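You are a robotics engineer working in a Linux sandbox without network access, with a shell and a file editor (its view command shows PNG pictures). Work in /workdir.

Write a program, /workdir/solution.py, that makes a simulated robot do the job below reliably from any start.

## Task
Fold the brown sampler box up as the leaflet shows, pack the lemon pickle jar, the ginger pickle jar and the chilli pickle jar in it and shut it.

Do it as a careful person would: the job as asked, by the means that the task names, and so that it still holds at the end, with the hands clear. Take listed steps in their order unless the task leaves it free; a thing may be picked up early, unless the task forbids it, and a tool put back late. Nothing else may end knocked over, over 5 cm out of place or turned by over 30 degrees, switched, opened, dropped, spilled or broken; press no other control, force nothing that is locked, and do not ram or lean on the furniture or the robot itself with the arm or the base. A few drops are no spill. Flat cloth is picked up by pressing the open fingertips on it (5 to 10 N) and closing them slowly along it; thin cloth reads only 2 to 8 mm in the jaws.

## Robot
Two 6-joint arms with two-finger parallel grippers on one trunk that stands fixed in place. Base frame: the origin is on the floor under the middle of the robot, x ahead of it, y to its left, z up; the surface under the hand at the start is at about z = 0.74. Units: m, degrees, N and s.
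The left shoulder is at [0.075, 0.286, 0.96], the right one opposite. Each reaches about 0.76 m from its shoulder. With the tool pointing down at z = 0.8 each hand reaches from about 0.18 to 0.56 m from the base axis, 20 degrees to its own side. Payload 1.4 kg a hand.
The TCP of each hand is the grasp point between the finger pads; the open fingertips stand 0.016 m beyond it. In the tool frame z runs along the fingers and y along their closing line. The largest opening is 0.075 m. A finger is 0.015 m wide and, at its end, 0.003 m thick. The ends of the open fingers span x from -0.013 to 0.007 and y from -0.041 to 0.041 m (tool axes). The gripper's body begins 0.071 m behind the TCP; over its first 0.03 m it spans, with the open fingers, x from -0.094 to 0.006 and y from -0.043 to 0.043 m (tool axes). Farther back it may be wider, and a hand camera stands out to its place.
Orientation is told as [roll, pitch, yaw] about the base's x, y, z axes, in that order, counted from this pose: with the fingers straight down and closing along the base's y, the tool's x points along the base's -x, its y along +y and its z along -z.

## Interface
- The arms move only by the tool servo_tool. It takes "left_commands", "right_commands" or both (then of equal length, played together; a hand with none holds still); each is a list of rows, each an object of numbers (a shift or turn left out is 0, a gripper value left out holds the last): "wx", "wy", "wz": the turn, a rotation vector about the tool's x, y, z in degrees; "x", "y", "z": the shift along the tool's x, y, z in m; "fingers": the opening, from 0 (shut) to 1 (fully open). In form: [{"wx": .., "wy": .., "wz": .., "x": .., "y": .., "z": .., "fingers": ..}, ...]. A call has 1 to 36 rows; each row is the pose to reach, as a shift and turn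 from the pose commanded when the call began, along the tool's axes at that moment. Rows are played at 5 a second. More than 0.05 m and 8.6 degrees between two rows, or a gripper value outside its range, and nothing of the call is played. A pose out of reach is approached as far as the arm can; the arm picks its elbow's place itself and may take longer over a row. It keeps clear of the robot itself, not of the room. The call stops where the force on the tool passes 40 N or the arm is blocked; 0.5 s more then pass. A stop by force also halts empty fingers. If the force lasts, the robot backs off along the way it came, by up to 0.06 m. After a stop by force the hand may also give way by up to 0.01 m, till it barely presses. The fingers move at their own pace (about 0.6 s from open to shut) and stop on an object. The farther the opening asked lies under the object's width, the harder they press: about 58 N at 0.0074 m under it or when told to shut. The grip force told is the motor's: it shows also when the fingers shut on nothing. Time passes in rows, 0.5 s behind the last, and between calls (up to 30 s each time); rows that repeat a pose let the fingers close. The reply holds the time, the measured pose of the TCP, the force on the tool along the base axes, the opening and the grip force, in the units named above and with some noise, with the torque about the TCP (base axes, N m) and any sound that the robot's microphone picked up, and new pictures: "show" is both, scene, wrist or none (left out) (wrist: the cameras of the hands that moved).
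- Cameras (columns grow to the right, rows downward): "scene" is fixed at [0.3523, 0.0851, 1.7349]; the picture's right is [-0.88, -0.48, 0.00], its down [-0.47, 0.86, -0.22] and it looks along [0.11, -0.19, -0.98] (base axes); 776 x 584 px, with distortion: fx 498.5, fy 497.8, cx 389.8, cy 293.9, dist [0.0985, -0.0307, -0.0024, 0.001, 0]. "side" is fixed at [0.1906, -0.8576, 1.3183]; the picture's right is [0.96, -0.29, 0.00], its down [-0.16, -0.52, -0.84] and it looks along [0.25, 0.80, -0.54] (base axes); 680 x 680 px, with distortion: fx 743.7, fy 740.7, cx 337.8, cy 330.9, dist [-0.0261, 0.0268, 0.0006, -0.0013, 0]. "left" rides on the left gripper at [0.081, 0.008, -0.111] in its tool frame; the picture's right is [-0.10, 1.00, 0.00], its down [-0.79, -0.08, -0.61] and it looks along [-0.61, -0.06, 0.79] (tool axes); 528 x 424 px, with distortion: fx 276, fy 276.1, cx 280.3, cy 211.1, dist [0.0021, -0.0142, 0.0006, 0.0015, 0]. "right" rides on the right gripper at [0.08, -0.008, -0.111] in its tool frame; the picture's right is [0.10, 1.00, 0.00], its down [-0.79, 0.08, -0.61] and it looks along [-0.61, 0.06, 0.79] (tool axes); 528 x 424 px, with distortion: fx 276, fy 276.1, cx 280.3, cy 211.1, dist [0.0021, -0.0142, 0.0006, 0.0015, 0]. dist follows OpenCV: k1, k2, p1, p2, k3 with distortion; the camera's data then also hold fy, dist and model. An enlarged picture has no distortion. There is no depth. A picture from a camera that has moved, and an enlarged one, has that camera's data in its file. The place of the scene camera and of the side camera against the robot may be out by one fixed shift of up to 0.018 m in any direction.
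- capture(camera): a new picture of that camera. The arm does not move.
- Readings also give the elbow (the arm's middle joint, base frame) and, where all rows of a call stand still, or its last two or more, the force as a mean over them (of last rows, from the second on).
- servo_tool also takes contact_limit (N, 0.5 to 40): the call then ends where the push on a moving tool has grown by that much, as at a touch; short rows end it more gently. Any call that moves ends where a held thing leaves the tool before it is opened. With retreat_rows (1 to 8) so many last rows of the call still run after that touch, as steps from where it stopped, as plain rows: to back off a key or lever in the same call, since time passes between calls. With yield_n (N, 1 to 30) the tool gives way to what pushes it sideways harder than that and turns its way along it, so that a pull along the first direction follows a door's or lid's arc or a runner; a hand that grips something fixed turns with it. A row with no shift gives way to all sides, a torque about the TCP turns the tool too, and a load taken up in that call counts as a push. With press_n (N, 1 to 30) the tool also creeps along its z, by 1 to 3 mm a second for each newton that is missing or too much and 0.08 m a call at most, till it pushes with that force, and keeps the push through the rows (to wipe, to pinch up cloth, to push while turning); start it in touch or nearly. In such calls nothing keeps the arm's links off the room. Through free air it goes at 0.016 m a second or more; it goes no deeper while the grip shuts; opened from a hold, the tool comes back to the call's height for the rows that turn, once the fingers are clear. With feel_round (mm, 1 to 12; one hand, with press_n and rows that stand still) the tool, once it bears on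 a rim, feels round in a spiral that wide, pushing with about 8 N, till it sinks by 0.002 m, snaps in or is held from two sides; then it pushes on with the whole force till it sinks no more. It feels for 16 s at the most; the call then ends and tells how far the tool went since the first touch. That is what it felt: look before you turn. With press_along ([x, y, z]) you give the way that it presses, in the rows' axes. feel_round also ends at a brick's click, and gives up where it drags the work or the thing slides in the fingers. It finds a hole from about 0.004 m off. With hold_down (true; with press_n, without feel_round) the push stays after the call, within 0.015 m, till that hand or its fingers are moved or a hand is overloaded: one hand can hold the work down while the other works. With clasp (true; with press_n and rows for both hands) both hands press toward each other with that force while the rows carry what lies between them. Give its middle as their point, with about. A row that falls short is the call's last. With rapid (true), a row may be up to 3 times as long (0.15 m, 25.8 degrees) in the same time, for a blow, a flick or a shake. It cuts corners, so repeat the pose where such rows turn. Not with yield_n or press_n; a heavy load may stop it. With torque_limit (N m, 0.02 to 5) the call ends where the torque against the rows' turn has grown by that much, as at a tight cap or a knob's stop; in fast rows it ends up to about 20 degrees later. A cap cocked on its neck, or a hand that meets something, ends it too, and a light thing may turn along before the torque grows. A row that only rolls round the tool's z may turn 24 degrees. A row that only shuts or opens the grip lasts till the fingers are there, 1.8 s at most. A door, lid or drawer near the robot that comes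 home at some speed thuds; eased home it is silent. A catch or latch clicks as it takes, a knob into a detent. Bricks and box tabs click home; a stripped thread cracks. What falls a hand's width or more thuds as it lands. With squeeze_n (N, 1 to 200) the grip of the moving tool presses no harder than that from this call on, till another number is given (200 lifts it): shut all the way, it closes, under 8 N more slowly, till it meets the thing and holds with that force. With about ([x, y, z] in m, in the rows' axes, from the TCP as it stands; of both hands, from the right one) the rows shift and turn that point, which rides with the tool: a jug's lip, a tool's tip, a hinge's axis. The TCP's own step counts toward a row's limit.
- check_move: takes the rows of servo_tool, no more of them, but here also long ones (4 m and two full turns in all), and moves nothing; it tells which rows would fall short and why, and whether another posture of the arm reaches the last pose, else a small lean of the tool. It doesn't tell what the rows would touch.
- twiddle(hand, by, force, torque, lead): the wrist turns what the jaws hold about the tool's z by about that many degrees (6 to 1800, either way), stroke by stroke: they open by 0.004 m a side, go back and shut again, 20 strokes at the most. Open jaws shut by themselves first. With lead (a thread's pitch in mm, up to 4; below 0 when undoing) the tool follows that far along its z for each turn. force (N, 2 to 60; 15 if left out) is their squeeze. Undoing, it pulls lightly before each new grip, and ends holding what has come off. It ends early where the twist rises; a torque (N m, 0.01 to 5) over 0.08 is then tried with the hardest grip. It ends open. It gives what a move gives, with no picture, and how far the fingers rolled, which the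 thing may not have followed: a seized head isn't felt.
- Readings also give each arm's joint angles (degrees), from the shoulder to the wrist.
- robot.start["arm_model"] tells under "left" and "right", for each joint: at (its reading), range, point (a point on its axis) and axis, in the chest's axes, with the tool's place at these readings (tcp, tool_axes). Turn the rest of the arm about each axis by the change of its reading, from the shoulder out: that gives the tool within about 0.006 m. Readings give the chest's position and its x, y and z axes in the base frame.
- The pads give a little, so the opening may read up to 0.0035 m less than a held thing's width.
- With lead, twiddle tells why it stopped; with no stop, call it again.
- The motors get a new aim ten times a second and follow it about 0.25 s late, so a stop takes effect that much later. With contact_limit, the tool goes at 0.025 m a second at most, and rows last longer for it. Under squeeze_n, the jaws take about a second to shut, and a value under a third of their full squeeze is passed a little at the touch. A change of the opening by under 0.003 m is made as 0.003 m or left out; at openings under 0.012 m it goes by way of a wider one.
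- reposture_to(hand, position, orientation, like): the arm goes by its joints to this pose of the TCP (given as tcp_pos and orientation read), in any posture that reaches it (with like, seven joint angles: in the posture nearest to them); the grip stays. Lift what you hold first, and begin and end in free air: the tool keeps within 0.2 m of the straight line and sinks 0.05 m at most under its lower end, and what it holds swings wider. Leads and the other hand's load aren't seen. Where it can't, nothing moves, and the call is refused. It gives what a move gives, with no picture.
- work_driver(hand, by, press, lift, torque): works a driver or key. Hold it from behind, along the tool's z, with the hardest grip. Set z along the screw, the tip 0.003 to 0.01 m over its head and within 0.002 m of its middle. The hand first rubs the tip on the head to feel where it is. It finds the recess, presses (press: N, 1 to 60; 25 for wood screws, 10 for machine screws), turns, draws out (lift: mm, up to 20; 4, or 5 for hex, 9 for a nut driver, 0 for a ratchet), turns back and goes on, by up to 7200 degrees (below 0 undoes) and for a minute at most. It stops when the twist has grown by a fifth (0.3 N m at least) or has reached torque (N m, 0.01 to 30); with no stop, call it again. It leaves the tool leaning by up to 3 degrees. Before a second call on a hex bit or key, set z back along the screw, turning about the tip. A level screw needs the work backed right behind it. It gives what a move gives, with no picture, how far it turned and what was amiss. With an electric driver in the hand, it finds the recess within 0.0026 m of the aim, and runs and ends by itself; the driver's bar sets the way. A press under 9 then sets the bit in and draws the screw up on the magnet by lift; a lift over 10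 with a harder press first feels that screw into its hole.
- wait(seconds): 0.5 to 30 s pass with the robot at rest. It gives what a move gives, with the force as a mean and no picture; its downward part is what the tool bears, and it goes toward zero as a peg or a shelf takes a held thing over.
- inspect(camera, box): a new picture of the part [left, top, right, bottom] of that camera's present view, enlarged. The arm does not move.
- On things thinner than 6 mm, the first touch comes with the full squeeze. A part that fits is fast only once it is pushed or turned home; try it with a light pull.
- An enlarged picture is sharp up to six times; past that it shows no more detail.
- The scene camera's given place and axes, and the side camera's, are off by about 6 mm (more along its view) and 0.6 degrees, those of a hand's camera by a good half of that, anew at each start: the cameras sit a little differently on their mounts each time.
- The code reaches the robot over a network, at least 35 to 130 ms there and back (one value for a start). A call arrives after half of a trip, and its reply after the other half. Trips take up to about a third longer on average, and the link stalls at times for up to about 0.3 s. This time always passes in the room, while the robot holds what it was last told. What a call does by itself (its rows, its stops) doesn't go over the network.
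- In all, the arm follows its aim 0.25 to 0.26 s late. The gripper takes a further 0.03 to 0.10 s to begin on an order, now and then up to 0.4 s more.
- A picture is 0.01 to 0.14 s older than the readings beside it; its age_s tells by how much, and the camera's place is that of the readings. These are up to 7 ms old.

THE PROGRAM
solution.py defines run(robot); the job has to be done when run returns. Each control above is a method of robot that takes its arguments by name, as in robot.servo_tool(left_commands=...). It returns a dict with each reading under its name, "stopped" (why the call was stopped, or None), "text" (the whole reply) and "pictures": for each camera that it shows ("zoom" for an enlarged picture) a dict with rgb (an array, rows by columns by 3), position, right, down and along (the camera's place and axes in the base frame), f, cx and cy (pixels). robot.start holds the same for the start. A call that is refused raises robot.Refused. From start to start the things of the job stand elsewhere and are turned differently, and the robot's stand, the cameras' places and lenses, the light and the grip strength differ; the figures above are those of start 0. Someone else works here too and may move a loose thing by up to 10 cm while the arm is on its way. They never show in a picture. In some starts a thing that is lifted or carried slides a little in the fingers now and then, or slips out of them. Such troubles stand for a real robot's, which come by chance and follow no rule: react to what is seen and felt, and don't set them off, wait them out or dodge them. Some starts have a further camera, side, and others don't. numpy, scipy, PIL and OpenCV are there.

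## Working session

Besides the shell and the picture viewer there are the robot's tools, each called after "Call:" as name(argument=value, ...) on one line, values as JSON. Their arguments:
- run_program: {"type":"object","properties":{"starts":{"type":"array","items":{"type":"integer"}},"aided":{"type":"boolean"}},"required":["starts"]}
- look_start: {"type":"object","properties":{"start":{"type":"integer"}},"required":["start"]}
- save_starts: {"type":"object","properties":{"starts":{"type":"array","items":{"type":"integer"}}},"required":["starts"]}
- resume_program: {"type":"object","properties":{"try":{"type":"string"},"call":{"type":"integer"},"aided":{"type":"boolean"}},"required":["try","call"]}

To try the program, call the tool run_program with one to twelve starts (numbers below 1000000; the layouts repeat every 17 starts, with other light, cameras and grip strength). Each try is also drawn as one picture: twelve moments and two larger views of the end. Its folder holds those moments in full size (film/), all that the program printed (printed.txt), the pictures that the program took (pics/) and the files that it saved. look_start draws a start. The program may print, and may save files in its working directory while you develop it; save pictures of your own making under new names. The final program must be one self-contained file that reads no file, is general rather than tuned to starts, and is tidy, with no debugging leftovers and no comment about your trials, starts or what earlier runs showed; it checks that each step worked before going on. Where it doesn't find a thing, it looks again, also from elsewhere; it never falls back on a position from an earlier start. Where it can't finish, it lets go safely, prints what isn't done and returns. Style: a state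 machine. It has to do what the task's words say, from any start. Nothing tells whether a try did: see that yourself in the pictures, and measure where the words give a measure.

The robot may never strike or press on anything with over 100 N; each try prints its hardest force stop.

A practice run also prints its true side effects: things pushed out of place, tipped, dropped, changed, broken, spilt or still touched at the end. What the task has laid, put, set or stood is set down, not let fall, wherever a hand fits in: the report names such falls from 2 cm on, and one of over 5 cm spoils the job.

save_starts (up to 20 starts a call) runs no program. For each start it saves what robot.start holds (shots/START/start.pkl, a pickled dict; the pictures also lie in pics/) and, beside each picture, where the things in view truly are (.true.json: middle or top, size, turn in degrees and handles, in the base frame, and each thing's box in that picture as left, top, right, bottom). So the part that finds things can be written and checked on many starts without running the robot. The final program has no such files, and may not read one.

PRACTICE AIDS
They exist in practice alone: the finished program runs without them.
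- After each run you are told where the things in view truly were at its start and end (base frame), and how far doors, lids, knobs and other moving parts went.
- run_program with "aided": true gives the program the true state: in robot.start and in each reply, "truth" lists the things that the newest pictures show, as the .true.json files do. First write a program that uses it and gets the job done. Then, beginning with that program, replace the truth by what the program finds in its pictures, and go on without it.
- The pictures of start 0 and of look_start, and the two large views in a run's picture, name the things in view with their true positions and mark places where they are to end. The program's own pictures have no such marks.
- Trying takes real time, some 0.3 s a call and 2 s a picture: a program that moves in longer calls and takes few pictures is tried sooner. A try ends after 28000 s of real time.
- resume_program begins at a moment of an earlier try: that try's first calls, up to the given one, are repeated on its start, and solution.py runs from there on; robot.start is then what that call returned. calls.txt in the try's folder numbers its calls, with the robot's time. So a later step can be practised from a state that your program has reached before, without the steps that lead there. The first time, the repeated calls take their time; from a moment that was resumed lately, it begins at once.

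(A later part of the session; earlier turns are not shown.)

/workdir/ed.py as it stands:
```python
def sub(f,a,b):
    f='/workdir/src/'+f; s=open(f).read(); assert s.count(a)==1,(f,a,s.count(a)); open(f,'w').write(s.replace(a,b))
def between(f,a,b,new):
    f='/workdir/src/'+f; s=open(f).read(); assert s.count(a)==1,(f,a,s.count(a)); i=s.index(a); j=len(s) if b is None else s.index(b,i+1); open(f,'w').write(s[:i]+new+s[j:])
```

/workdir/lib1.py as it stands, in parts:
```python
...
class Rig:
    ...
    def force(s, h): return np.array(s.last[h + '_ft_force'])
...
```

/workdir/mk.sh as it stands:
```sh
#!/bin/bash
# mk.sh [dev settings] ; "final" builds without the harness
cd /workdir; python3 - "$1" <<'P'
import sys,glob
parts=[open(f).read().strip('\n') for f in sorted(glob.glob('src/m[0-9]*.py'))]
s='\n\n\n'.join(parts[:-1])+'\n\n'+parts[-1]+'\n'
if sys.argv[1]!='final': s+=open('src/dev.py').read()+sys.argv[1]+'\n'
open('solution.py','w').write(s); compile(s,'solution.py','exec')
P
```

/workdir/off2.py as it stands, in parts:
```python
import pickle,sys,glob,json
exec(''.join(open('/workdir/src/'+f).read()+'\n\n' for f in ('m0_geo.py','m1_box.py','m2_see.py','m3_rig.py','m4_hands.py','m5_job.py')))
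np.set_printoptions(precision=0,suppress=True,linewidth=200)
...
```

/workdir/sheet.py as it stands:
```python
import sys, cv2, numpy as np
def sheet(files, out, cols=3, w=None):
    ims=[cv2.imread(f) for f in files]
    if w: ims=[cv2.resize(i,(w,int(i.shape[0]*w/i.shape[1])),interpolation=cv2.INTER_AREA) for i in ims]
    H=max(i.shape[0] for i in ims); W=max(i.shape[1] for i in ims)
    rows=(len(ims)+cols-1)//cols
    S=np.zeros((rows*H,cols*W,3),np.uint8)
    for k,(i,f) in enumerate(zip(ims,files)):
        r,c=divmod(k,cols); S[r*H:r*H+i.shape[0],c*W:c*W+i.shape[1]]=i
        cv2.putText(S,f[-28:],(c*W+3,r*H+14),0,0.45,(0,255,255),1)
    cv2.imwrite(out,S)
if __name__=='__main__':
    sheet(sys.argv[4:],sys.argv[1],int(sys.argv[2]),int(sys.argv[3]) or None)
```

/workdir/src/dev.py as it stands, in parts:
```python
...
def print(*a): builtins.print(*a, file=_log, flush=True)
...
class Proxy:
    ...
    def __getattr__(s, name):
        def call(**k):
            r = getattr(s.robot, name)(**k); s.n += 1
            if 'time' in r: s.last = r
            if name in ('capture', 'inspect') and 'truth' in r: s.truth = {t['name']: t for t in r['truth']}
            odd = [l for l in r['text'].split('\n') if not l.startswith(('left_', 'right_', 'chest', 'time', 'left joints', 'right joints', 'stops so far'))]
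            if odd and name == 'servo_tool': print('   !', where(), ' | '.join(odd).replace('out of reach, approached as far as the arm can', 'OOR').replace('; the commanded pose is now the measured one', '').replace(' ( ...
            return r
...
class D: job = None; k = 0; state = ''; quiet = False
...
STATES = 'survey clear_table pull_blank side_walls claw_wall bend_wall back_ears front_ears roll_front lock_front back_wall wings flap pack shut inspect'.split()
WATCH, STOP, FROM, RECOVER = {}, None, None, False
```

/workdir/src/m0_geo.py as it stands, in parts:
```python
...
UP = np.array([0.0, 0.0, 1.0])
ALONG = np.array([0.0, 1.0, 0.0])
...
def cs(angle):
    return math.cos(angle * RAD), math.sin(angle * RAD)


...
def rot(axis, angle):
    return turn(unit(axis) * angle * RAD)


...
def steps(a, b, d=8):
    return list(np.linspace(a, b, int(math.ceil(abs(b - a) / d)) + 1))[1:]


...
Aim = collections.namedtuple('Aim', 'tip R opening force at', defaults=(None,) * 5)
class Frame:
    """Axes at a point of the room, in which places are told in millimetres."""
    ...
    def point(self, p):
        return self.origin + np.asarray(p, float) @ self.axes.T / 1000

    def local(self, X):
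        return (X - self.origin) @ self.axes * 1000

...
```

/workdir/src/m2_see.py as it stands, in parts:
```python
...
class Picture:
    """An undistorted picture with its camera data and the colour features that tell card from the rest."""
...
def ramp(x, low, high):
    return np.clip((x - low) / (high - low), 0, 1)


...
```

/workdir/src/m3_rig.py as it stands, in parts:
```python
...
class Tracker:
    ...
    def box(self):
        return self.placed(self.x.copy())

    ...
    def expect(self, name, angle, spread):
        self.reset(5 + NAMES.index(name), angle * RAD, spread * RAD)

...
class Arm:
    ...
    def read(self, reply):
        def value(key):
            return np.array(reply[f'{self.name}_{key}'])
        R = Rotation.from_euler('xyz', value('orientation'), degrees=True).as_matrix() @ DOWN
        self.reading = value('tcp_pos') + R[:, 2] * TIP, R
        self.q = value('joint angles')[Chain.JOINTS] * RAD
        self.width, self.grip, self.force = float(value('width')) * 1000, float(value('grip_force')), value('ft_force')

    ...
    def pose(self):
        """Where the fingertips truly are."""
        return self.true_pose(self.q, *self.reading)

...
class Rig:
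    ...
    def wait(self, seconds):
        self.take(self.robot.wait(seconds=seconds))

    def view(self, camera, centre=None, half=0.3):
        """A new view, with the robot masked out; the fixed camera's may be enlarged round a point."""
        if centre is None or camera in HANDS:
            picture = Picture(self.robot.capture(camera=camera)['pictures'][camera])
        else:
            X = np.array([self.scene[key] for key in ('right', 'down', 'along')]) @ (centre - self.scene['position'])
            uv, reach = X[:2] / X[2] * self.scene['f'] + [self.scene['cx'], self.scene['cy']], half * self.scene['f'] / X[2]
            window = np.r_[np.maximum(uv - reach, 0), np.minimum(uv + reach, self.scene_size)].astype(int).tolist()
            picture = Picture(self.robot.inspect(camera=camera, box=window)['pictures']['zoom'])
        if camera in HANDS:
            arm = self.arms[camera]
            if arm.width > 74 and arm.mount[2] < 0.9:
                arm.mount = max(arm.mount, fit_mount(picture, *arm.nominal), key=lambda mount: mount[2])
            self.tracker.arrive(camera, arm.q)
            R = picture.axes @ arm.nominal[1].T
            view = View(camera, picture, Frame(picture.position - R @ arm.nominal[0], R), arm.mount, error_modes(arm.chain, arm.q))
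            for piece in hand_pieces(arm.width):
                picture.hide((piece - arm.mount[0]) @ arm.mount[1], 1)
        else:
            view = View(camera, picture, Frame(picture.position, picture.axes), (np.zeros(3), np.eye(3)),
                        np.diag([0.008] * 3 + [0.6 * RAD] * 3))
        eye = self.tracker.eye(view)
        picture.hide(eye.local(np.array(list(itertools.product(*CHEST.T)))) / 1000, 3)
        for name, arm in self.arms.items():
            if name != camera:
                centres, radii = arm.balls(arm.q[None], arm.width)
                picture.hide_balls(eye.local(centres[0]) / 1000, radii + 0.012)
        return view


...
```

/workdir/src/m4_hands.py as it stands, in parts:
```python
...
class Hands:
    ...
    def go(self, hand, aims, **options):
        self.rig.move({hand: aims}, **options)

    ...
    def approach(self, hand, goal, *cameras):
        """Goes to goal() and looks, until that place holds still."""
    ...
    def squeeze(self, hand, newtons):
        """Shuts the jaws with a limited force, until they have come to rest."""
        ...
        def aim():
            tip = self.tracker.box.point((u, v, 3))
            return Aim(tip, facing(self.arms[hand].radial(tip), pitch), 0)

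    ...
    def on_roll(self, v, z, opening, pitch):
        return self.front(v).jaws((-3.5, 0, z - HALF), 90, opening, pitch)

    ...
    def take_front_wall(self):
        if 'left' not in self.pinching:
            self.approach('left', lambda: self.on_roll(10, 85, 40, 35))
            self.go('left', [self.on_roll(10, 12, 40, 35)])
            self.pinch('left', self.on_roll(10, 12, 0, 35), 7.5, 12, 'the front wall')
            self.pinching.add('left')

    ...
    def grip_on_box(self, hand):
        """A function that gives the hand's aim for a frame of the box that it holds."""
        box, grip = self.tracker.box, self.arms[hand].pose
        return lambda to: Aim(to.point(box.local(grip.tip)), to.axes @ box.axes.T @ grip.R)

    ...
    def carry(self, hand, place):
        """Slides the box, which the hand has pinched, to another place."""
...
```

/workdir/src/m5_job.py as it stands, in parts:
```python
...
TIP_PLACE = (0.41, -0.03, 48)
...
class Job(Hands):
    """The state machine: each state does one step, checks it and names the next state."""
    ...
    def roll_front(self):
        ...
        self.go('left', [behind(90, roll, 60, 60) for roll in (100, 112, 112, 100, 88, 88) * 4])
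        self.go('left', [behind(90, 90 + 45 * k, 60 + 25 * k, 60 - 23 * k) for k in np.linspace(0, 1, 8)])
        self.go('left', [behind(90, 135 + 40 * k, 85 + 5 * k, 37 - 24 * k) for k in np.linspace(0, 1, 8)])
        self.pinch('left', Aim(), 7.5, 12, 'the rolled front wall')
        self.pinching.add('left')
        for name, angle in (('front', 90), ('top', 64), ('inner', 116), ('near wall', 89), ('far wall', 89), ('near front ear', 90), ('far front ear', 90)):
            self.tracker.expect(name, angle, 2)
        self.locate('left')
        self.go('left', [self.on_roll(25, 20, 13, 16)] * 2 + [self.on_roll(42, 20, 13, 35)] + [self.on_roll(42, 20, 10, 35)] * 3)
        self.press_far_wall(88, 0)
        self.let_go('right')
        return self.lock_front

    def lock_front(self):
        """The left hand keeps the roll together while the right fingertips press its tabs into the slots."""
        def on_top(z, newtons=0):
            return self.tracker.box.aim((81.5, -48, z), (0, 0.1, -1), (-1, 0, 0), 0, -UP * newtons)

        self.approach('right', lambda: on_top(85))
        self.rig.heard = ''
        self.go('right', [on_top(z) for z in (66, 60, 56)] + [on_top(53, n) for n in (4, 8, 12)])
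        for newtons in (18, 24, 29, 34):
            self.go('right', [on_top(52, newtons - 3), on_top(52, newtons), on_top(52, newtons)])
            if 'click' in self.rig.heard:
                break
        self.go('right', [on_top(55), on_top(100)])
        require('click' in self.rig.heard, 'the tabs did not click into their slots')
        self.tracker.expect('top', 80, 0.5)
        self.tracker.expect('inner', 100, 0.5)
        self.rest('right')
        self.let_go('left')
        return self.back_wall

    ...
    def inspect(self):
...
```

View /workdir/v/a.png

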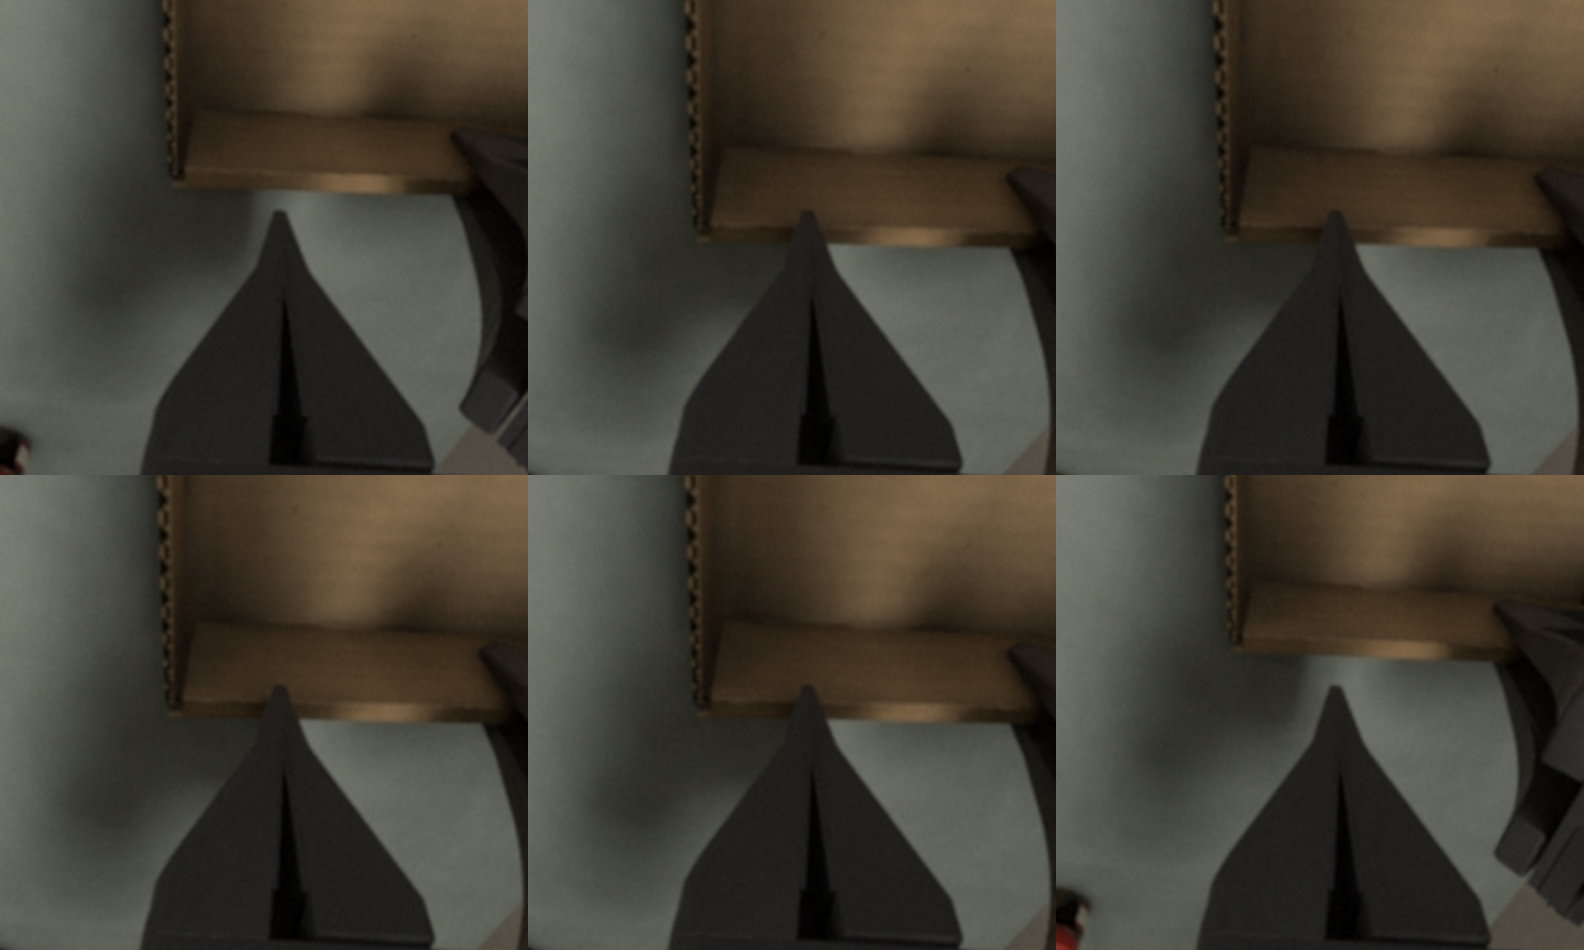

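```bash
cd /workdir; cat > x3.py <<'E'
def exp(self):
    D.state='x'
    def on_top(z, newtons=0):
        return self.tracker.box.aim((81.5, -48, z), (0, 0.1, -1), (-1, 0, 0), 0, -UP * newtons)
    def tell(t):
        r=self.rig.robot.capture(camera='left'); T={t['name'][18:]:t for t in r['truth']}
        r=self.rig.robot.capture(camera='scene'); T.update({t['name'][18:]:t for t in r['truth']})
        print(t,{k:round(T[k]['now'],1) for k in ('front wall','wall top','inner wall') if k in T},'L w%.1f g%.0f'%(self.arms['left'].width,self.arms['left'].grip),self.arms['left'].force,'R',self.arms['right'].force,'click' in self.rig.heard)
    self.approach('right', lambda: on_top(85))
    self.rig.heard = ''
    tell('start')
    self.go('right', [on_top(z) for z in (66, 60, 56)] + [on_top(53, n) for n in (4, 8, 12)]); tell('12')
    self.go('right', [on_top(52, n) for n in (15,18,18)]); tell('18')
    self.squeeze('left', 8); tell('sq8')
    self.go('right', [on_top(52, n) for n in (21,24,24)]); tell('24')
    self.go('right', [on_top(52, n) for n in (27,30,30)]); tell('30')
    self.squeeze('left', 16); tell('sq16')
    self.squeeze('left', 200); tell('sq200')
    self.go('right', [on_top(55), on_top(100)]); tell('off')
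    self.go('left',[Aim(opening=25)]*3); tell('open')
Job.exp=exp; FROM='exp'; STATES.append('exp')
E
./mk.sh "$(cat x3.py)"
```

```text
(no output)
```

Call:
resume_program(try="088_start13", call=168, aided=true)

```text
start 13: the program ran to its end; ended at 348 s after 35 calls; force stops 0; side effects: none; picture: runs/089_start13/film.png
truly, at the start (base frame, m): brown sampler box middle [0.503, -0.16, 0.741], turned 155.0 degrees; lemon pickle jar middle [0.582, 0.055, 0.76], turned 112.0 degrees; brown sampler box inside top [0.503, -0.162, 0.743], turned 155.0 degrees; ginger pickle jar middle [0.44, 0.176, 0.76], turned 132.0 degrees; chilli pickle jar middle [0.687, -0.004, 0.76], turned 164.0 degrees; brown sampler box right side middle [0.407, -0.116, 0.741], turned to 0.0 degrees (shut 90.0, open 0.0); brown sampler box right back ear middle [0.361, -0.217, 0.741], turned to 0.0 degrees (shut 90.0, open 0.0); brown sampler box right front ear middle [0.454, -0.014, 0.741], turned to -0.0 degrees (shut 90.0, open 0.0); brown sampler box right lid wing middle [0.324, -0.32, 0.741], turned to 0.0 degrees (shut 90.0, open 0.0); brown sampler box back wall middle [0.457, -0.261, 0.741], turned to -0.0 degrees (shut 90.0, open 0.0); brown sampler box inner wall middle [0.573, -0.009, 0.741], turned to 0.0 degrees (shut 90.0, open 0.0); brown sampler box wall top middle [0.561, -0.034, 0.741], turned to -0.0 degrees (shut 90.0, open 0.0); brown sampler box lid middle [0.413, -0.358, 0.741], turned to 0.0 degrees (shut 90.0, open 0.0); brown sampler box front wall middle [0.55, -0.059, 0.741], turned to -0.0 degrees (shut 90.0, open 0.0); brown sampler box left side middle [0.6, -0.205, 0.741], turned to 0.0 degrees (shut 90.0, open 0.0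); brown sampler box left back ear middle [0.553, -0.305, 0.741], turned to 0.0 degrees (shut 90.0, open 0.0)
truly, at the end (base frame, m): brown sampler box middle [0.33, -0.13, 0.742], turned 143.0 degrees; lemon pickle jar middle [0.592, 0.102, 0.76], turned 116.0 degrees; brown sampler box inside top [0.329, -0.132, 0.743], turned 143.0 degrees; ginger pickle jar middle [0.501, 0.171, 0.76], turned 134.0 degrees; chilli pickle jar middle [0.687, -0.004, 0.76], turned 164.0 degrees; brown sampler box right front ear middle [0.338, -0.032, 0.767], turned to 89.6 degrees (shut 90.0, open 0.0); brown sampler box front wall middle [0.383, -0.061, 0.766], turned to 89.5 degrees (shut 90.0, open 0.0); brown sampler box inner wall middle [0.378, -0.067, 0.768], turned to 100.8 degrees (shut 90.0, open 0.0); brown sampler box wall top middle [0.381, -0.064, 0.791], turned to 78.2 degrees (shut 90.0, open 0.0); brown sampler box left front ear middle [0.423, -0.095, 0.767], turned to 89.6 degrees (shut 90.0, open 0.0); brown sampler box right side middle [0.265, -0.081, 0.766], turned to 88.7 degrees (shut 90.0, open 0.0); brown sampler box left side middle [0.396, -0.18, 0.766], turned to 88.7 degrees (shut 90.0, open 0.0); brown sampler box right back ear middle [0.236, -0.164, 0.767], turned to 89.5 degrees (shut 90.0, open 0.0); brown sampler box left back ear middle [0.323, -0.23, 0.767], turned to 89.8 degrees (shut 90.0, open 0.0); brown sampler box back wall middle [0.263, -0.219, 0.742], turned to -0.2 degrees (shut 90.0, open 0.0); brown sampler box lid middle [0.199, -0.304, 0.741], turned to 0.1 degrees (shut 90.0, open 0.0)
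truly, parts that move: brown sampler box right side turns from 90 (shut) to 0 (open) degrees: 0 at the start, 0 to 88.8 on the way, 88.7 at the end; brown sampler box right back ear turns from 90 (shut) to 0 (open) degrees: 0 at the start, 0 to 89.6 on the way, 89.5 at the end; brown sampler box right front ear turns from 90 (shut) to 0 (open) degrees: -0 at the start, -0 to 102.5 on the way, 89.6 at the end; brown sampler box right lid wing turns from 90 (shut) to 0 (open) degrees: 0 at the start, 0 to 0 on the way, 0 at the end; brown sampler box back wall turns from 90 (shut) to 0 (open) degrees: -0 at the start, -1.7 to 1.5 on the way, -0.2 at the end; brown sampler box inner wall turns from 90 (shut) to 0 (open) degrees: 0 at the start, 0 to 109.7 on the way, 100.8 at the end; brown sampler box wall top turns from 90 (shut) to 0 (open) degrees: -0 at the start, -0.4 to 79.8 on the way, 78.2 at the end; brown sampler box lid turns from 90 (shut) to 0 (open) degrees: 0 at the start, -0.2 to 0.1 on the way, 0.1 at the end
```

```bash
cd /workdir; d=$(ls -d runs/* | tail -1); echo $d; cat $d/log.txt
```

```text
runs/089_start13
resumed 0.0007 /workdir/runs/088_start13/snap168.pkl
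== exp call 168 t328 cpu1
  a0 R approach<exp:1915 0:4.0/0.68 fro=90-1 top=70-6 inn=108+5 Fwa=88+1 FFea=90-0 FBea=90-4 Nwa=88+1 NFea=90-4 NBea=90+2 box(330 -131 53 t0) err(4 4 -0.1)
start {'front wall': 89.8, 'wall top': 69.6, 'inner wall': 108.1} L w10.4 g4 [ 2. -3. -1.] R [-5. -3.  0.] False
12 {'front wall': 89.8, 'wall top': 69.7, 'inner wall': 108.0} L w10.4 g4 [ 2. -3.  1.] R [-2. -1. 17.] False
18 {'front wall': 89.8, 'wall top': 69.8, 'inner wall': 108.0} L w10.4 g4 [ 2. -3. -0.] R [-2. -1. 22.] False
sq8 {'front wall': 90.0, 'wall top': 70.5, 'inner wall': 109.6} L w8.9 g23 [ 2. -3.  0.] R [-1. -1. 22.] False
24 {'front wall': 89.9, 'wall top': 72.1, 'inner wall': 108.1} L w8.9 g22 [ 2. -2. -0.] R [ 1. -1. 26.] False
30 {'front wall': 89.9, 'wall top': 74.0, 'inner wall': 106.3} L w8.9 g23 [ 2. -1. -0.] R [-2. -0. 30.] False
sq16 {'front wall': 89.9, 'wall top': 75.1, 'inner wall': 105.1} L w8.9 g23 [ 2. -2.  1.] R [-2. -0. 30.] False
sq200 {'front wall': 89.9, 'wall top': 79.1, 'inner wall': 101.3} L w8.9 g23 [ 2. -2. -0.] R [-2. -0. 30.] False
off {'front wall': 89.7, 'wall top': 79.4, 'inner wall': 101.1} L w8.9 g23 [ 0. -0.  1.] R [-0.  2. -2.] False
open {'front wall': 89.5, 'wall top': 78.2, 'inner wall': 100.8} L w25.1 g0 [-2.  1.  0.] R [-0.  1. -2.] False
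END call 203 t347 cpu1
```

```bash
cd /workdir; grep -il click runs/089_start13/* runs/089_start13/pics/*.json 2>/dev/null
cat > e.py <<'E'
exec(open('/workdir/ed.py').read())
sub('m5_job.py',"[self.on_roll(42, 20, 10, 35)] * 3","[self.on_roll(42, 20, 8.3, 35)] * 4")
between('m5_job.py',"        self.rig.heard = ''","        self.go('right', [on_top(55)","""        self.rig.heard = ''
        self.go('right', [on_top(z) for z in (66, 60, 56)] + [on_top(53, n) for n in (4, 8, 12)])
        for newtons in (18, 23, 27, 29, 31, 31, 33, 33):
            if 'click' not in self.rig.heard:
                self.go('right', [on_top(52, newtons - 2), on_top(52, newtons)])
                self.rig.wait(2)
""")
sub('m5_job.py',"""self.tracker.expect('top', 80, 0.5)
        self.tracker.expect('inner', 100, 0.5)""","""self.tracker.expect('top', 78, 0.5)
        self.tracker.expect('inner', 101, 0.5)""")
sub('m3_rig.py',"""            picture = Picture(self.robot.capture(camera=camera)['pictures'][camera])
""","""            reply = self.robot.capture(camera=camera)
""")
sub('m3_rig.py',"""            picture = Picture(self.robot.inspect(camera=camera, box=window)['pictures']['zoom'])
""","""            reply = self.robot.inspect(camera=camera, box=window)
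        self.heard += reply['text']
        picture = Picture(reply['pictures'].get('zoom') or reply['pictures'][camera])
""")
sub('dev.py',"if odd and name == 'servo_tool'","if name != 'servo_tool': odd = [l for l in odd if 'heard' in l or 'stopped' in l]\n            if odd")
E
python3 e.py; ./mk.sh "WATCH={'lock_front':'','back_wall':'scene','wings':'','flap':''};STOP='shut'"
```

```text
runs/089_start13/solution.py
```

Call:
resume_program(try="087_start13", call=145, aided=true)

```text
start 13: the program ran to its end; ended at 385 s after 58 calls; force stops 0; side effects: sampler front is still touched; sampler inner is still touched; picture: runs/090_start13/film.png
truly, at the start (base frame, m): brown sampler box middle [0.503, -0.16, 0.741], turned 155.0 degrees; lemon pickle jar middle [0.582, 0.055, 0.76], turned 112.0 degrees; brown sampler box inside top [0.503, -0.162, 0.743], turned 155.0 degrees; ginger pickle jar middle [0.44, 0.176, 0.76], turned 132.0 degrees; chilli pickle jar middle [0.687, -0.004, 0.76], turned 164.0 degrees; brown sampler box right side middle [0.407, -0.116, 0.741], turned to 0.0 degrees (shut 90.0, open 0.0); brown sampler box right back ear middle [0.361, -0.217, 0.741], turned to 0.0 degrees (shut 90.0, open 0.0); brown sampler box right front ear middle [0.454, -0.014, 0.741], turned to -0.0 degrees (shut 90.0, open 0.0); brown sampler box right lid wing middle [0.324, -0.32, 0.741], turned to 0.0 degrees (shut 90.0, open 0.0); brown sampler box back wall middle [0.457, -0.261, 0.741], turned to -0.0 degrees (shut 90.0, open 0.0); brown sampler box inner wall middle [0.573, -0.009, 0.741], turned to 0.0 degrees (shut 90.0, open 0.0); brown sampler box wall top middle [0.561, -0.034, 0.741], turned to -0.0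 degrees (shut 90.0, open 0.0); brown sampler box lid middle [0.413, -0.358, 0.741], turned to 0.0 degrees (shut 90.0, open 0.0); brown sampler box front wall middle [0.55, -0.059, 0.741], turned to -0.0 degrees (shut 90.0, open 0.0); brown sampler box left side middle [0.6, -0.205, 0.741], turned to 0.0 degrees (shut 90.0, open 0.0); brown sampler box left back ear middle [0.553, -0.305, 0.741], turned to 0.0 degrees (shut 90.0, open 0.0)
truly, at the end (base frame, m): brown sampler box middle [0.414, -0.034, 0.742], turned 150.0 degrees; lemon pickle jar middle [0.592, 0.102, 0.76], turned 116.0 degrees; brown sampler box inside top [0.413, -0.035, 0.743], turned 150.0 degrees; ginger pickle jar middle [0.501, 0.171, 0.76], turned 134.0 degrees; chilli pickle jar middle [0.687, -0.004, 0.76], turned 164.0 degrees; brown sampler box front wall middle [0.457, 0.041, 0.766], turned to 90.2 degrees (shut 90.0, open 0.0); brown sampler box inner wall middle [0.454, 0.035, 0.768], turned to 101.1 degrees (shut 90.0, open 0.0); brown sampler box wall top middle [0.456, 0.038, 0.791], turned to 79.4 degrees (shut 90.0, open 0.0); brown sampler box right front ear middle [0.41, 0.065, 0.767], turned to 89.7 degrees (shut 90.0, open 0.0); brown sampler box right side middle [0.343, 0.007, 0.766], turned to 88.8 degrees (shut 90.0, open 0.0); brown sampler box left side middle [0.485, -0.075, 0.766], turned to 88.8 degrees (shut 90.0, open 0.0); brown sampler box right back ear middle [0.324, -0.079, 0.767], turned to 88.5 degrees (shut 90.0, open 0.0); brown sampler box left back ear middle [0.418, -0.134, 0.767], turned to 88.7 degrees (shut 90.0, open 0.0); brown sampler box back wall middle [0.358, -0.129, 0.749], turned to 16.7 degrees (shut 90.0, open 0.0); brown sampler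 box right lid wing middle [0.222, -0.172, 0.776], turned to 1.1 degrees (shut 90.0, open 0.0); brown sampler box lid middle [0.306, -0.218, 0.775], turned to -2.8 degrees (shut 90.0, open 0.0)
truly, parts that move: brown sampler box right side turns from 90 (shut) to 0 (open) degrees: 0 at the start, 0 to 88.8 on the way, 88.8 at the end; brown sampler box right back ear turns from 90 (shut) to 0 (open) degrees: 0 at the start, 0 to 89.6 on the way, 88.5 at the end; brown sampler box right front ear turns from 90 (shut) to 0 (open) degrees: -0 at the start, -0 to 102.2 on the way, 89.7 at the end; brown sampler box right lid wing turns from 90 (shut) to 0 (open) degrees: 0 at the start, 0 to 1.1 on the way, 1.1 at the end; brown sampler box back wall turns from 90 (shut) to 0 (open) degrees: -0 at the start, -1.6 to 23.5 on the way, 16.7 at the end; brown sampler box inner wall turns from 90 (shut) to 0 (open) degrees: 0 at the start, 0 to 110.5 on the way, 101.1 at the end; brown sampler box wall top turns from 90 (shut) to 0 (open) degrees: -0 at the start, -0.4 to 80.9 on the way, 79.4 at the end; brown sampler box lid turns from 90 (shut) to 0 (open) degrees: 0 at the start, -2.8 to 0.1 on the way, -2.8 at the end
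```

```bash
cd /workdir; d=$(ls -d runs/* | tail -1); echo $d; cat $d/log.txt
```

```text
runs/090_start13
resumed 0.0 /workdir/runs/088_start13/snap145.pkl
== roll_front call 145 t277 cpu0
  a0 SR carry<roll_front:1506 0:13.3/0.71 Fwa=83-5 FFea=90-2 FBea=90-3 Nwa=68-2 NFea=79+4 NBea=90+2 box(336 -129 53 t0) err(-1 4 -0.6)
  a3 L approach<roll_front:1510 0:5.9/0.68 Nwa=80-4
  a4 L roll_front:1526 0:7.1/0.75 fro=90+2 top=72-8 inn=108+8 Fwa=88+1 FFea=90+0 Nwa=88+0 NFea=90-0 box(333 -134 53 t0) err(2 9 -0.5)
== lock_front call 168 t328 cpu4
  a5 R approach<lock_front:1537 0:5.7/0.89 top=70-6 inn=110+3 box(331 -131 53 t0) err(3 5 -0.3)
    lock_front:1539 r tip[ 81. -49.  54.] F[-4.  2. 14.] w0.0 g41 
   ! lock_front:1542 heard: click, click
    lock_front:1542 r tip[ 81. -48.  52.] F[-1.  2. 18.] w0.0 g42 
    lock_front:1544 r tip[ 82. -47.  98.] F[ 0. -0. -3.] w0.0 g42 
    let_go<lock_front:1549 l tip[84. 50. 90.] F[ 2.  2. -2.] w28.3 g0 
== back_wall call 176 t343 cpu4
  a6 L approach<take_front_wall:1128 0:8.8/0.85 top=80-2 inn=99+2 NBea=90-1 err(6 6 -0.6)
    take_front_wall<back_wall:1556 l tip[85.  9. 12.] F[-1. -0.  1.] w40.5 g0 a7
    pinch<take_front_wall:1130 l tip[85. 10. 11.] F[-1. -0.  1.] w8.6 g55 a8 box(332 -126 53 t0) err(4 3 -0.6)
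    carry<back_wall:1557 l tip[205.   1.  11.] F[ 0.  1. -0.] w8.6 g55 a9 box(407 -33 48 t0) err(-71 -90 4.4)
  a10 SL carry<back_wall:1557 0:16.0/0.56 15:16.0/0.57 Fwa=89-2 err(2 5 0.0)
    back_wall:1565 l tip[85.  7. 11.] F[1. 2. 2.] w8.6 g55 a12 bac=15-14 box(410 -32 48 t0) err(-1 4 0.0)
    back_wall:1566 l tip[84.  6. 11.] F[-0.  4.  4.] w8.6 g55 a13 err(-0 6 1.0)
  a14 SL back_wall:1572 0:1.4/0.51 15:1.4/0.51 bac=14+28
== wings call 194 t370 cpu7
    carry<wings:1587 l tip[82. 21. 11.] F[ 1. -2.  5.] w8.6 g55 
  a16 SL carry<wings:1587 0:4.5/0.63 15:4.5/0.63 bac=17+25 box(414 -34 60 t0)
  a18 R approach<bend_wing:1606 0:0.0/0.00 15:0.0/0.00 0:0.0/0.00 0:0.0/0.00 0:0.0/0.00 0:0.0/0.00 lid=-3+48
TROUBLE the box is not to be seen [('wings', 1591), ('bend_wing', 1606), ('approach', 1068), ('locate', 1856), ('locate', 1053), ('search', 1027)]
  a19 
  a20 
  a21 
END call 203 t383 cpu10
```

```bash
cd /workdir; d=runs/090_start13; ls $d/film; tail -32 $d/calls.txt | cut -c1-150 | head -20; python3 sheet.py v/a.png 3 528 $(ls $d/film/*.png | tail -8 | head -6)
```

```text
00_275s.png
01_293s.png
02_293s.png
03_308s.png
04_325s.png
05_343s.png
06_343s.png
07_361s.png
08_383s.png
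09_383s.png
10_383s.png
11_385s.png
172 333.7 s servo_tool
173 336.3 s wait
174 337.5 s servo_tool
175 341.3 s servo_tool
176 343.1 s servo_tool
177 344.3 s servo_tool
178 344.4 s capture
179 345.6 s servo_tool
180 345.7 s inspect
181 347.6 s servo_tool
182 347.7 s inspect
183 351.2 s servo_tool
184 351.2 s inspect
185 351.4 s inspect
186 351.6 s capture
187 360.2 s servo_tool
188 361.4 s servo_tool
189 361.5 s inspect
190 369.5 s servo_tool
191 370.3 s servo_tool
```

View /workdir/v/a.png

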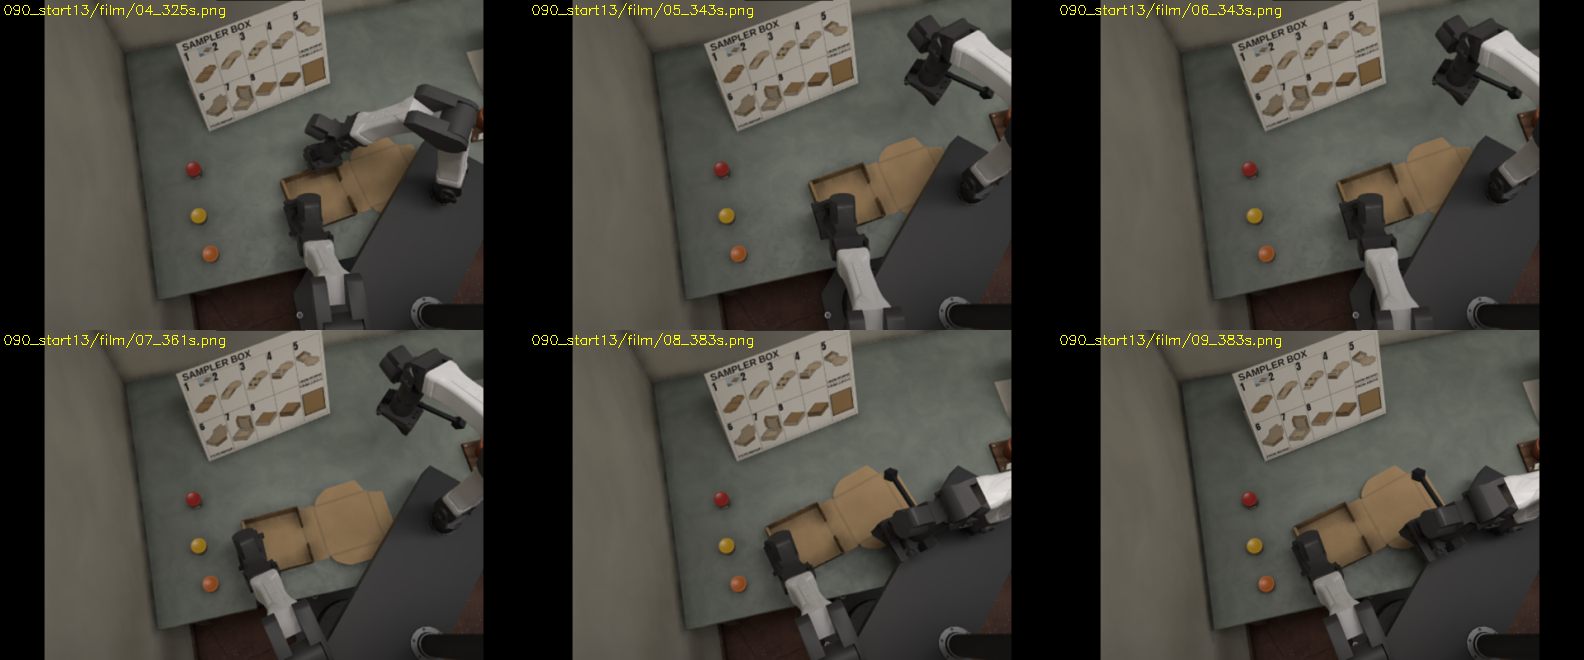

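```bash
cd /workdir; cat > x4.py <<'E'
def tell(self,t,names=('back wall','lid','lid flap'),cams=('scene',)):
    T={}
    for c in cams:
        r=self.rig.robot.capture(camera=c); T.update({t['name'][18:]:t for t in r['truth']}); cv2.imwrite('x%02d_%s.png'%(D.k,c),r['pictures'][c]['rgb'][:,:,::-1])
    D.k+=1; B=self.tracker.box; b=T.get('',{})
    print(t,{k:round(T[k]['now']) for k in names if k in T},np.array(b.get('centre',0))*1000,b.get('tilt'),*['%s tip%s F%s w%.1f g%.0f'%(h[0],B.local(a.pose.tip),a.force@B.axes,a.width,a.grip) for h,a in self.arms.items() if h in HH])
HH=['left']
E
cat x4.py > x5.py; cat >> x5.py <<'E'
def exp(self):
    self.take_front_wall()
    self.carry('left', TIP_PLACE)
    box, aim_for = self.tracker.box, self.grip_on_box('left')
    def tipped(angle, hinge, newtons=0):
        c, s = cs(angle)
        axes, edge = box.axes @ rot(ALONG, -angle), box.point((hinge + (83 - hinge) * (1 - c) + 30 * s, 0, 0))
        return aim_for(Frame(edge - axes[:, 0] * hinge / 1000, axes))._replace(force=-UP * newtons, at=edge - box.axes[:, 0] * (135.4 + hinge) / 1000)
    for a0,a1 in ((0,25),(25,50),(50,72),(72,94),(94,50),(50,0)):
        self.go('left', [tipped(a, -135.4, 2 * ramp(a, 0, 30)) for a in steps(a0, a1, 5)]); tell(self,a1,cams=('scene','left'))
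Job.exp=exp; FROM='exp'; STATES.append('exp')
E
./mk.sh "$(cat x5.py)"
```

```text
(no output)
```

Call:
resume_program(try="090_start13", call=176, aided=true)

```text
start 13: the program ran to its end; ended at 365 s after 25 calls; force stops 0; side effects: sampler front is still touched; sampler inner is still touched; sampler flap is still touched; picture: runs/091_start13/film.png
truly, at the start (base frame, m): brown sampler box middle [0.503, -0.16, 0.741], turned 155.0 degrees; lemon pickle jar middle [0.582, 0.055, 0.76], turned 112.0 degrees; brown sampler box inside top [0.503, -0.162, 0.743], turned 155.0 degrees; ginger pickle jar middle [0.44, 0.176, 0.76], turned 132.0 degrees; chilli pickle jar middle [0.687, -0.004, 0.76], turned 164.0 degrees; brown sampler box right side middle [0.407, -0.116, 0.741], turned to 0.0 degrees (shut 90.0, open 0.0); brown sampler box right back ear middle [0.361, -0.217, 0.741], turned to 0.0 degrees (shut 90.0, open 0.0); brown sampler box right front ear middle [0.454, -0.014, 0.741], turned to -0.0 degrees (shut 90.0, open 0.0); brown sampler box right lid wing middle [0.324, -0.32, 0.741], turned to 0.0 degrees (shut 90.0, open 0.0); brown sampler box back wall middle [0.457, -0.261, 0.741], turned to -0.0 degrees (shut 90.0, open 0.0); brown sampler box inner wall middle [0.573, -0.009, 0.741], turned to 0.0 degrees (shut 90.0, open 0.0); brown sampler box wall top middle [0.561, -0.034, 0.741], turned to -0.0 degrees (shut 90.0, open 0.0); brown sampler box lid middle [0.413, -0.358, 0.741], turned to 0.0 degrees (shut 90.0, open 0.0); brown sampler box front wall middle [0.55, -0.059, 0.741], turned to -0.0 degrees (shut 90.0, open 0.0); brown sampler box left side middle [0.6, -0.205, 0.741], turned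 to 0.0 degrees (shut 90.0, open 0.0); brown sampler box left back ear middle [0.553, -0.305, 0.741], turned to 0.0 degrees (shut 90.0, open 0.0)
truly, at the end (base frame, m): brown sampler box middle [0.41, -0.032, 0.743], turned 138.0 degrees; lemon pickle jar middle [0.592, 0.102, 0.76], turned 116.0 degrees; brown sampler box inside top [0.409, -0.033, 0.744], turned 138.0 degrees; ginger pickle jar middle [0.501, 0.171, 0.76], turned 134.0 degrees; chilli pickle jar middle [0.687, -0.004, 0.76], turned 164.0 degrees; brown sampler box front wall middle [0.468, 0.032, 0.769], turned to 90.0 degrees (shut 90.0, open 0.0); brown sampler box inner wall middle [0.463, 0.027, 0.77], turned to 101.0 degrees (shut 90.0, open 0.0); brown sampler box wall top middle [0.465, 0.029, 0.793], turned to 79.6 degrees (shut 90.0, open 0.0); brown sampler box right front ear middle [0.426, 0.065, 0.769], turned to 89.6 degrees (shut 90.0, open 0.0); brown sampler box left front ear middle [0.505, -0.005, 0.769], turned to 89.6 degrees (shut 90.0, open 0.0); brown sampler box right side middle [0.349, 0.023, 0.767], turned to 88.8 degrees (shut 90.0, open 0.0); brown sampler box left side middle [0.471, -0.087, 0.767], turned to 88.8 degrees (shut 90.0, open 0.0); brown sampler box right back ear middle [0.313, -0.058, 0.767], turned to 88.4 degrees (shut 90.0, open 0.0); brown sampler box left back ear middle [0.394, -0.131, 0.767], turned to 88.6 degrees (shut 90.0, open 0.0); brown sampler box back wall middle [0.336, -0.114, 0.748], turned to 14.9 degrees (shut 90.0, open 0.0); brown sampler box lid flap middle [0.2, -0.265, 0.79], turned to 0.9 degrees (shut 90.0, open 0.0)
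truly, parts that move: brown sampler box right side turns from 90 (shut) to 0 (open) degrees: 0 at the start, 0 to 88.8 on the way, 88.8 at the end; brown sampler box right back ear turns from 90 (shut) to 0 (open) degrees: 0 at the start, 0 to 89.6 on the way, 88.4 at the end; brown sampler box right front ear turns from 90 (shut) to 0 (open) degrees: -0 at the start, -0 to 102.2 on the way, 89.6 at the end; brown sampler box right lid wing turns from 90 (shut) to 0 (open) degrees: 0 at the start, 0 to 1.2 on the way, 1.2 at the end; brown sampler box back wall turns from 90 (shut) to 0 (open) degrees: -0 at the start, -1.6 to 73.2 on the way, 14.9 at the end; brown sampler box inner wall turns from 90 (shut) to 0 (open) degrees: 0 at the start, 0 to 110.5 on the way, 101 at the end; brown sampler box wall top turns from 90 (shut) to 0 (open) degrees: -0 at the start, -0.4 to 80.9 on the way, 79.6 at the end; brown sampler box lid turns from 90 (shut) to 0 (open) degrees: 0 at the start, 0 to 13.3 on the way, 3.2 at the end
```

```bash
cd /workdir; d=$(ls -d runs/* | tail -1); echo $d; cat $d/log.txt; python3 sheet.py v/a.png 3 528 $d/x*scene.png
```

```text
runs/091_start13
resumed 0.0007 /workdir/runs/090_start13/snap176.pkl
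== exp call 176 t343 cpu0
  a0 L approach<take_front_wall:1128 0:10.0/0.81 fro=90+0 top=80-1 inn=99+2 Fwa=89-0 FFea=90+0 FBea=90-4 Nwa=89-0 NFea=90-1 NBea=90-2 box(330 -129 53 t0) err(6 7 -0.7)
  a1 SL carry<exp:1919 0:16.5/0.59 15:16.5/0.59 box(408 -33 48 t0) err(2 4 -0.1)
25 {'back wall': 12, 'lid flap': 1} [687.  -4. 760.] 0 l tip[90. 12. 99.] F[ 0.  3. -1.] w8.6 g55
50 {'back wall': 30, 'lid': 13} [687.  -4. 760.] 0 l tip[ 94.  10. 168.] F[-0. -2. -1.] w8.6 g55
72 {'back wall': 51, 'lid': 13} [687.  -4. 760.] 0 l tip[ 99.   7. 207.] F[ 1. -0.  1.] w8.6 g55
94 {'back wall': 73, 'lid': 13} [687.  -4. 760.] 0 l tip[101.   8. 215.] F[1. 2. 1.] w8.6 g55
50 {'back wall': 42, 'lid': 3} [687.  -4. 760.] 0 l tip[ 98.  12. 170.] F[ 1.  3. -0.] w8.6 g55
0 {'back wall': 15, 'lid flap': 1} [687.  -4. 760.] 0 l tip[85.  8. 12.] F[-1.  4.  2.] w8.6 g55
END call 201 t365 cpu2
```

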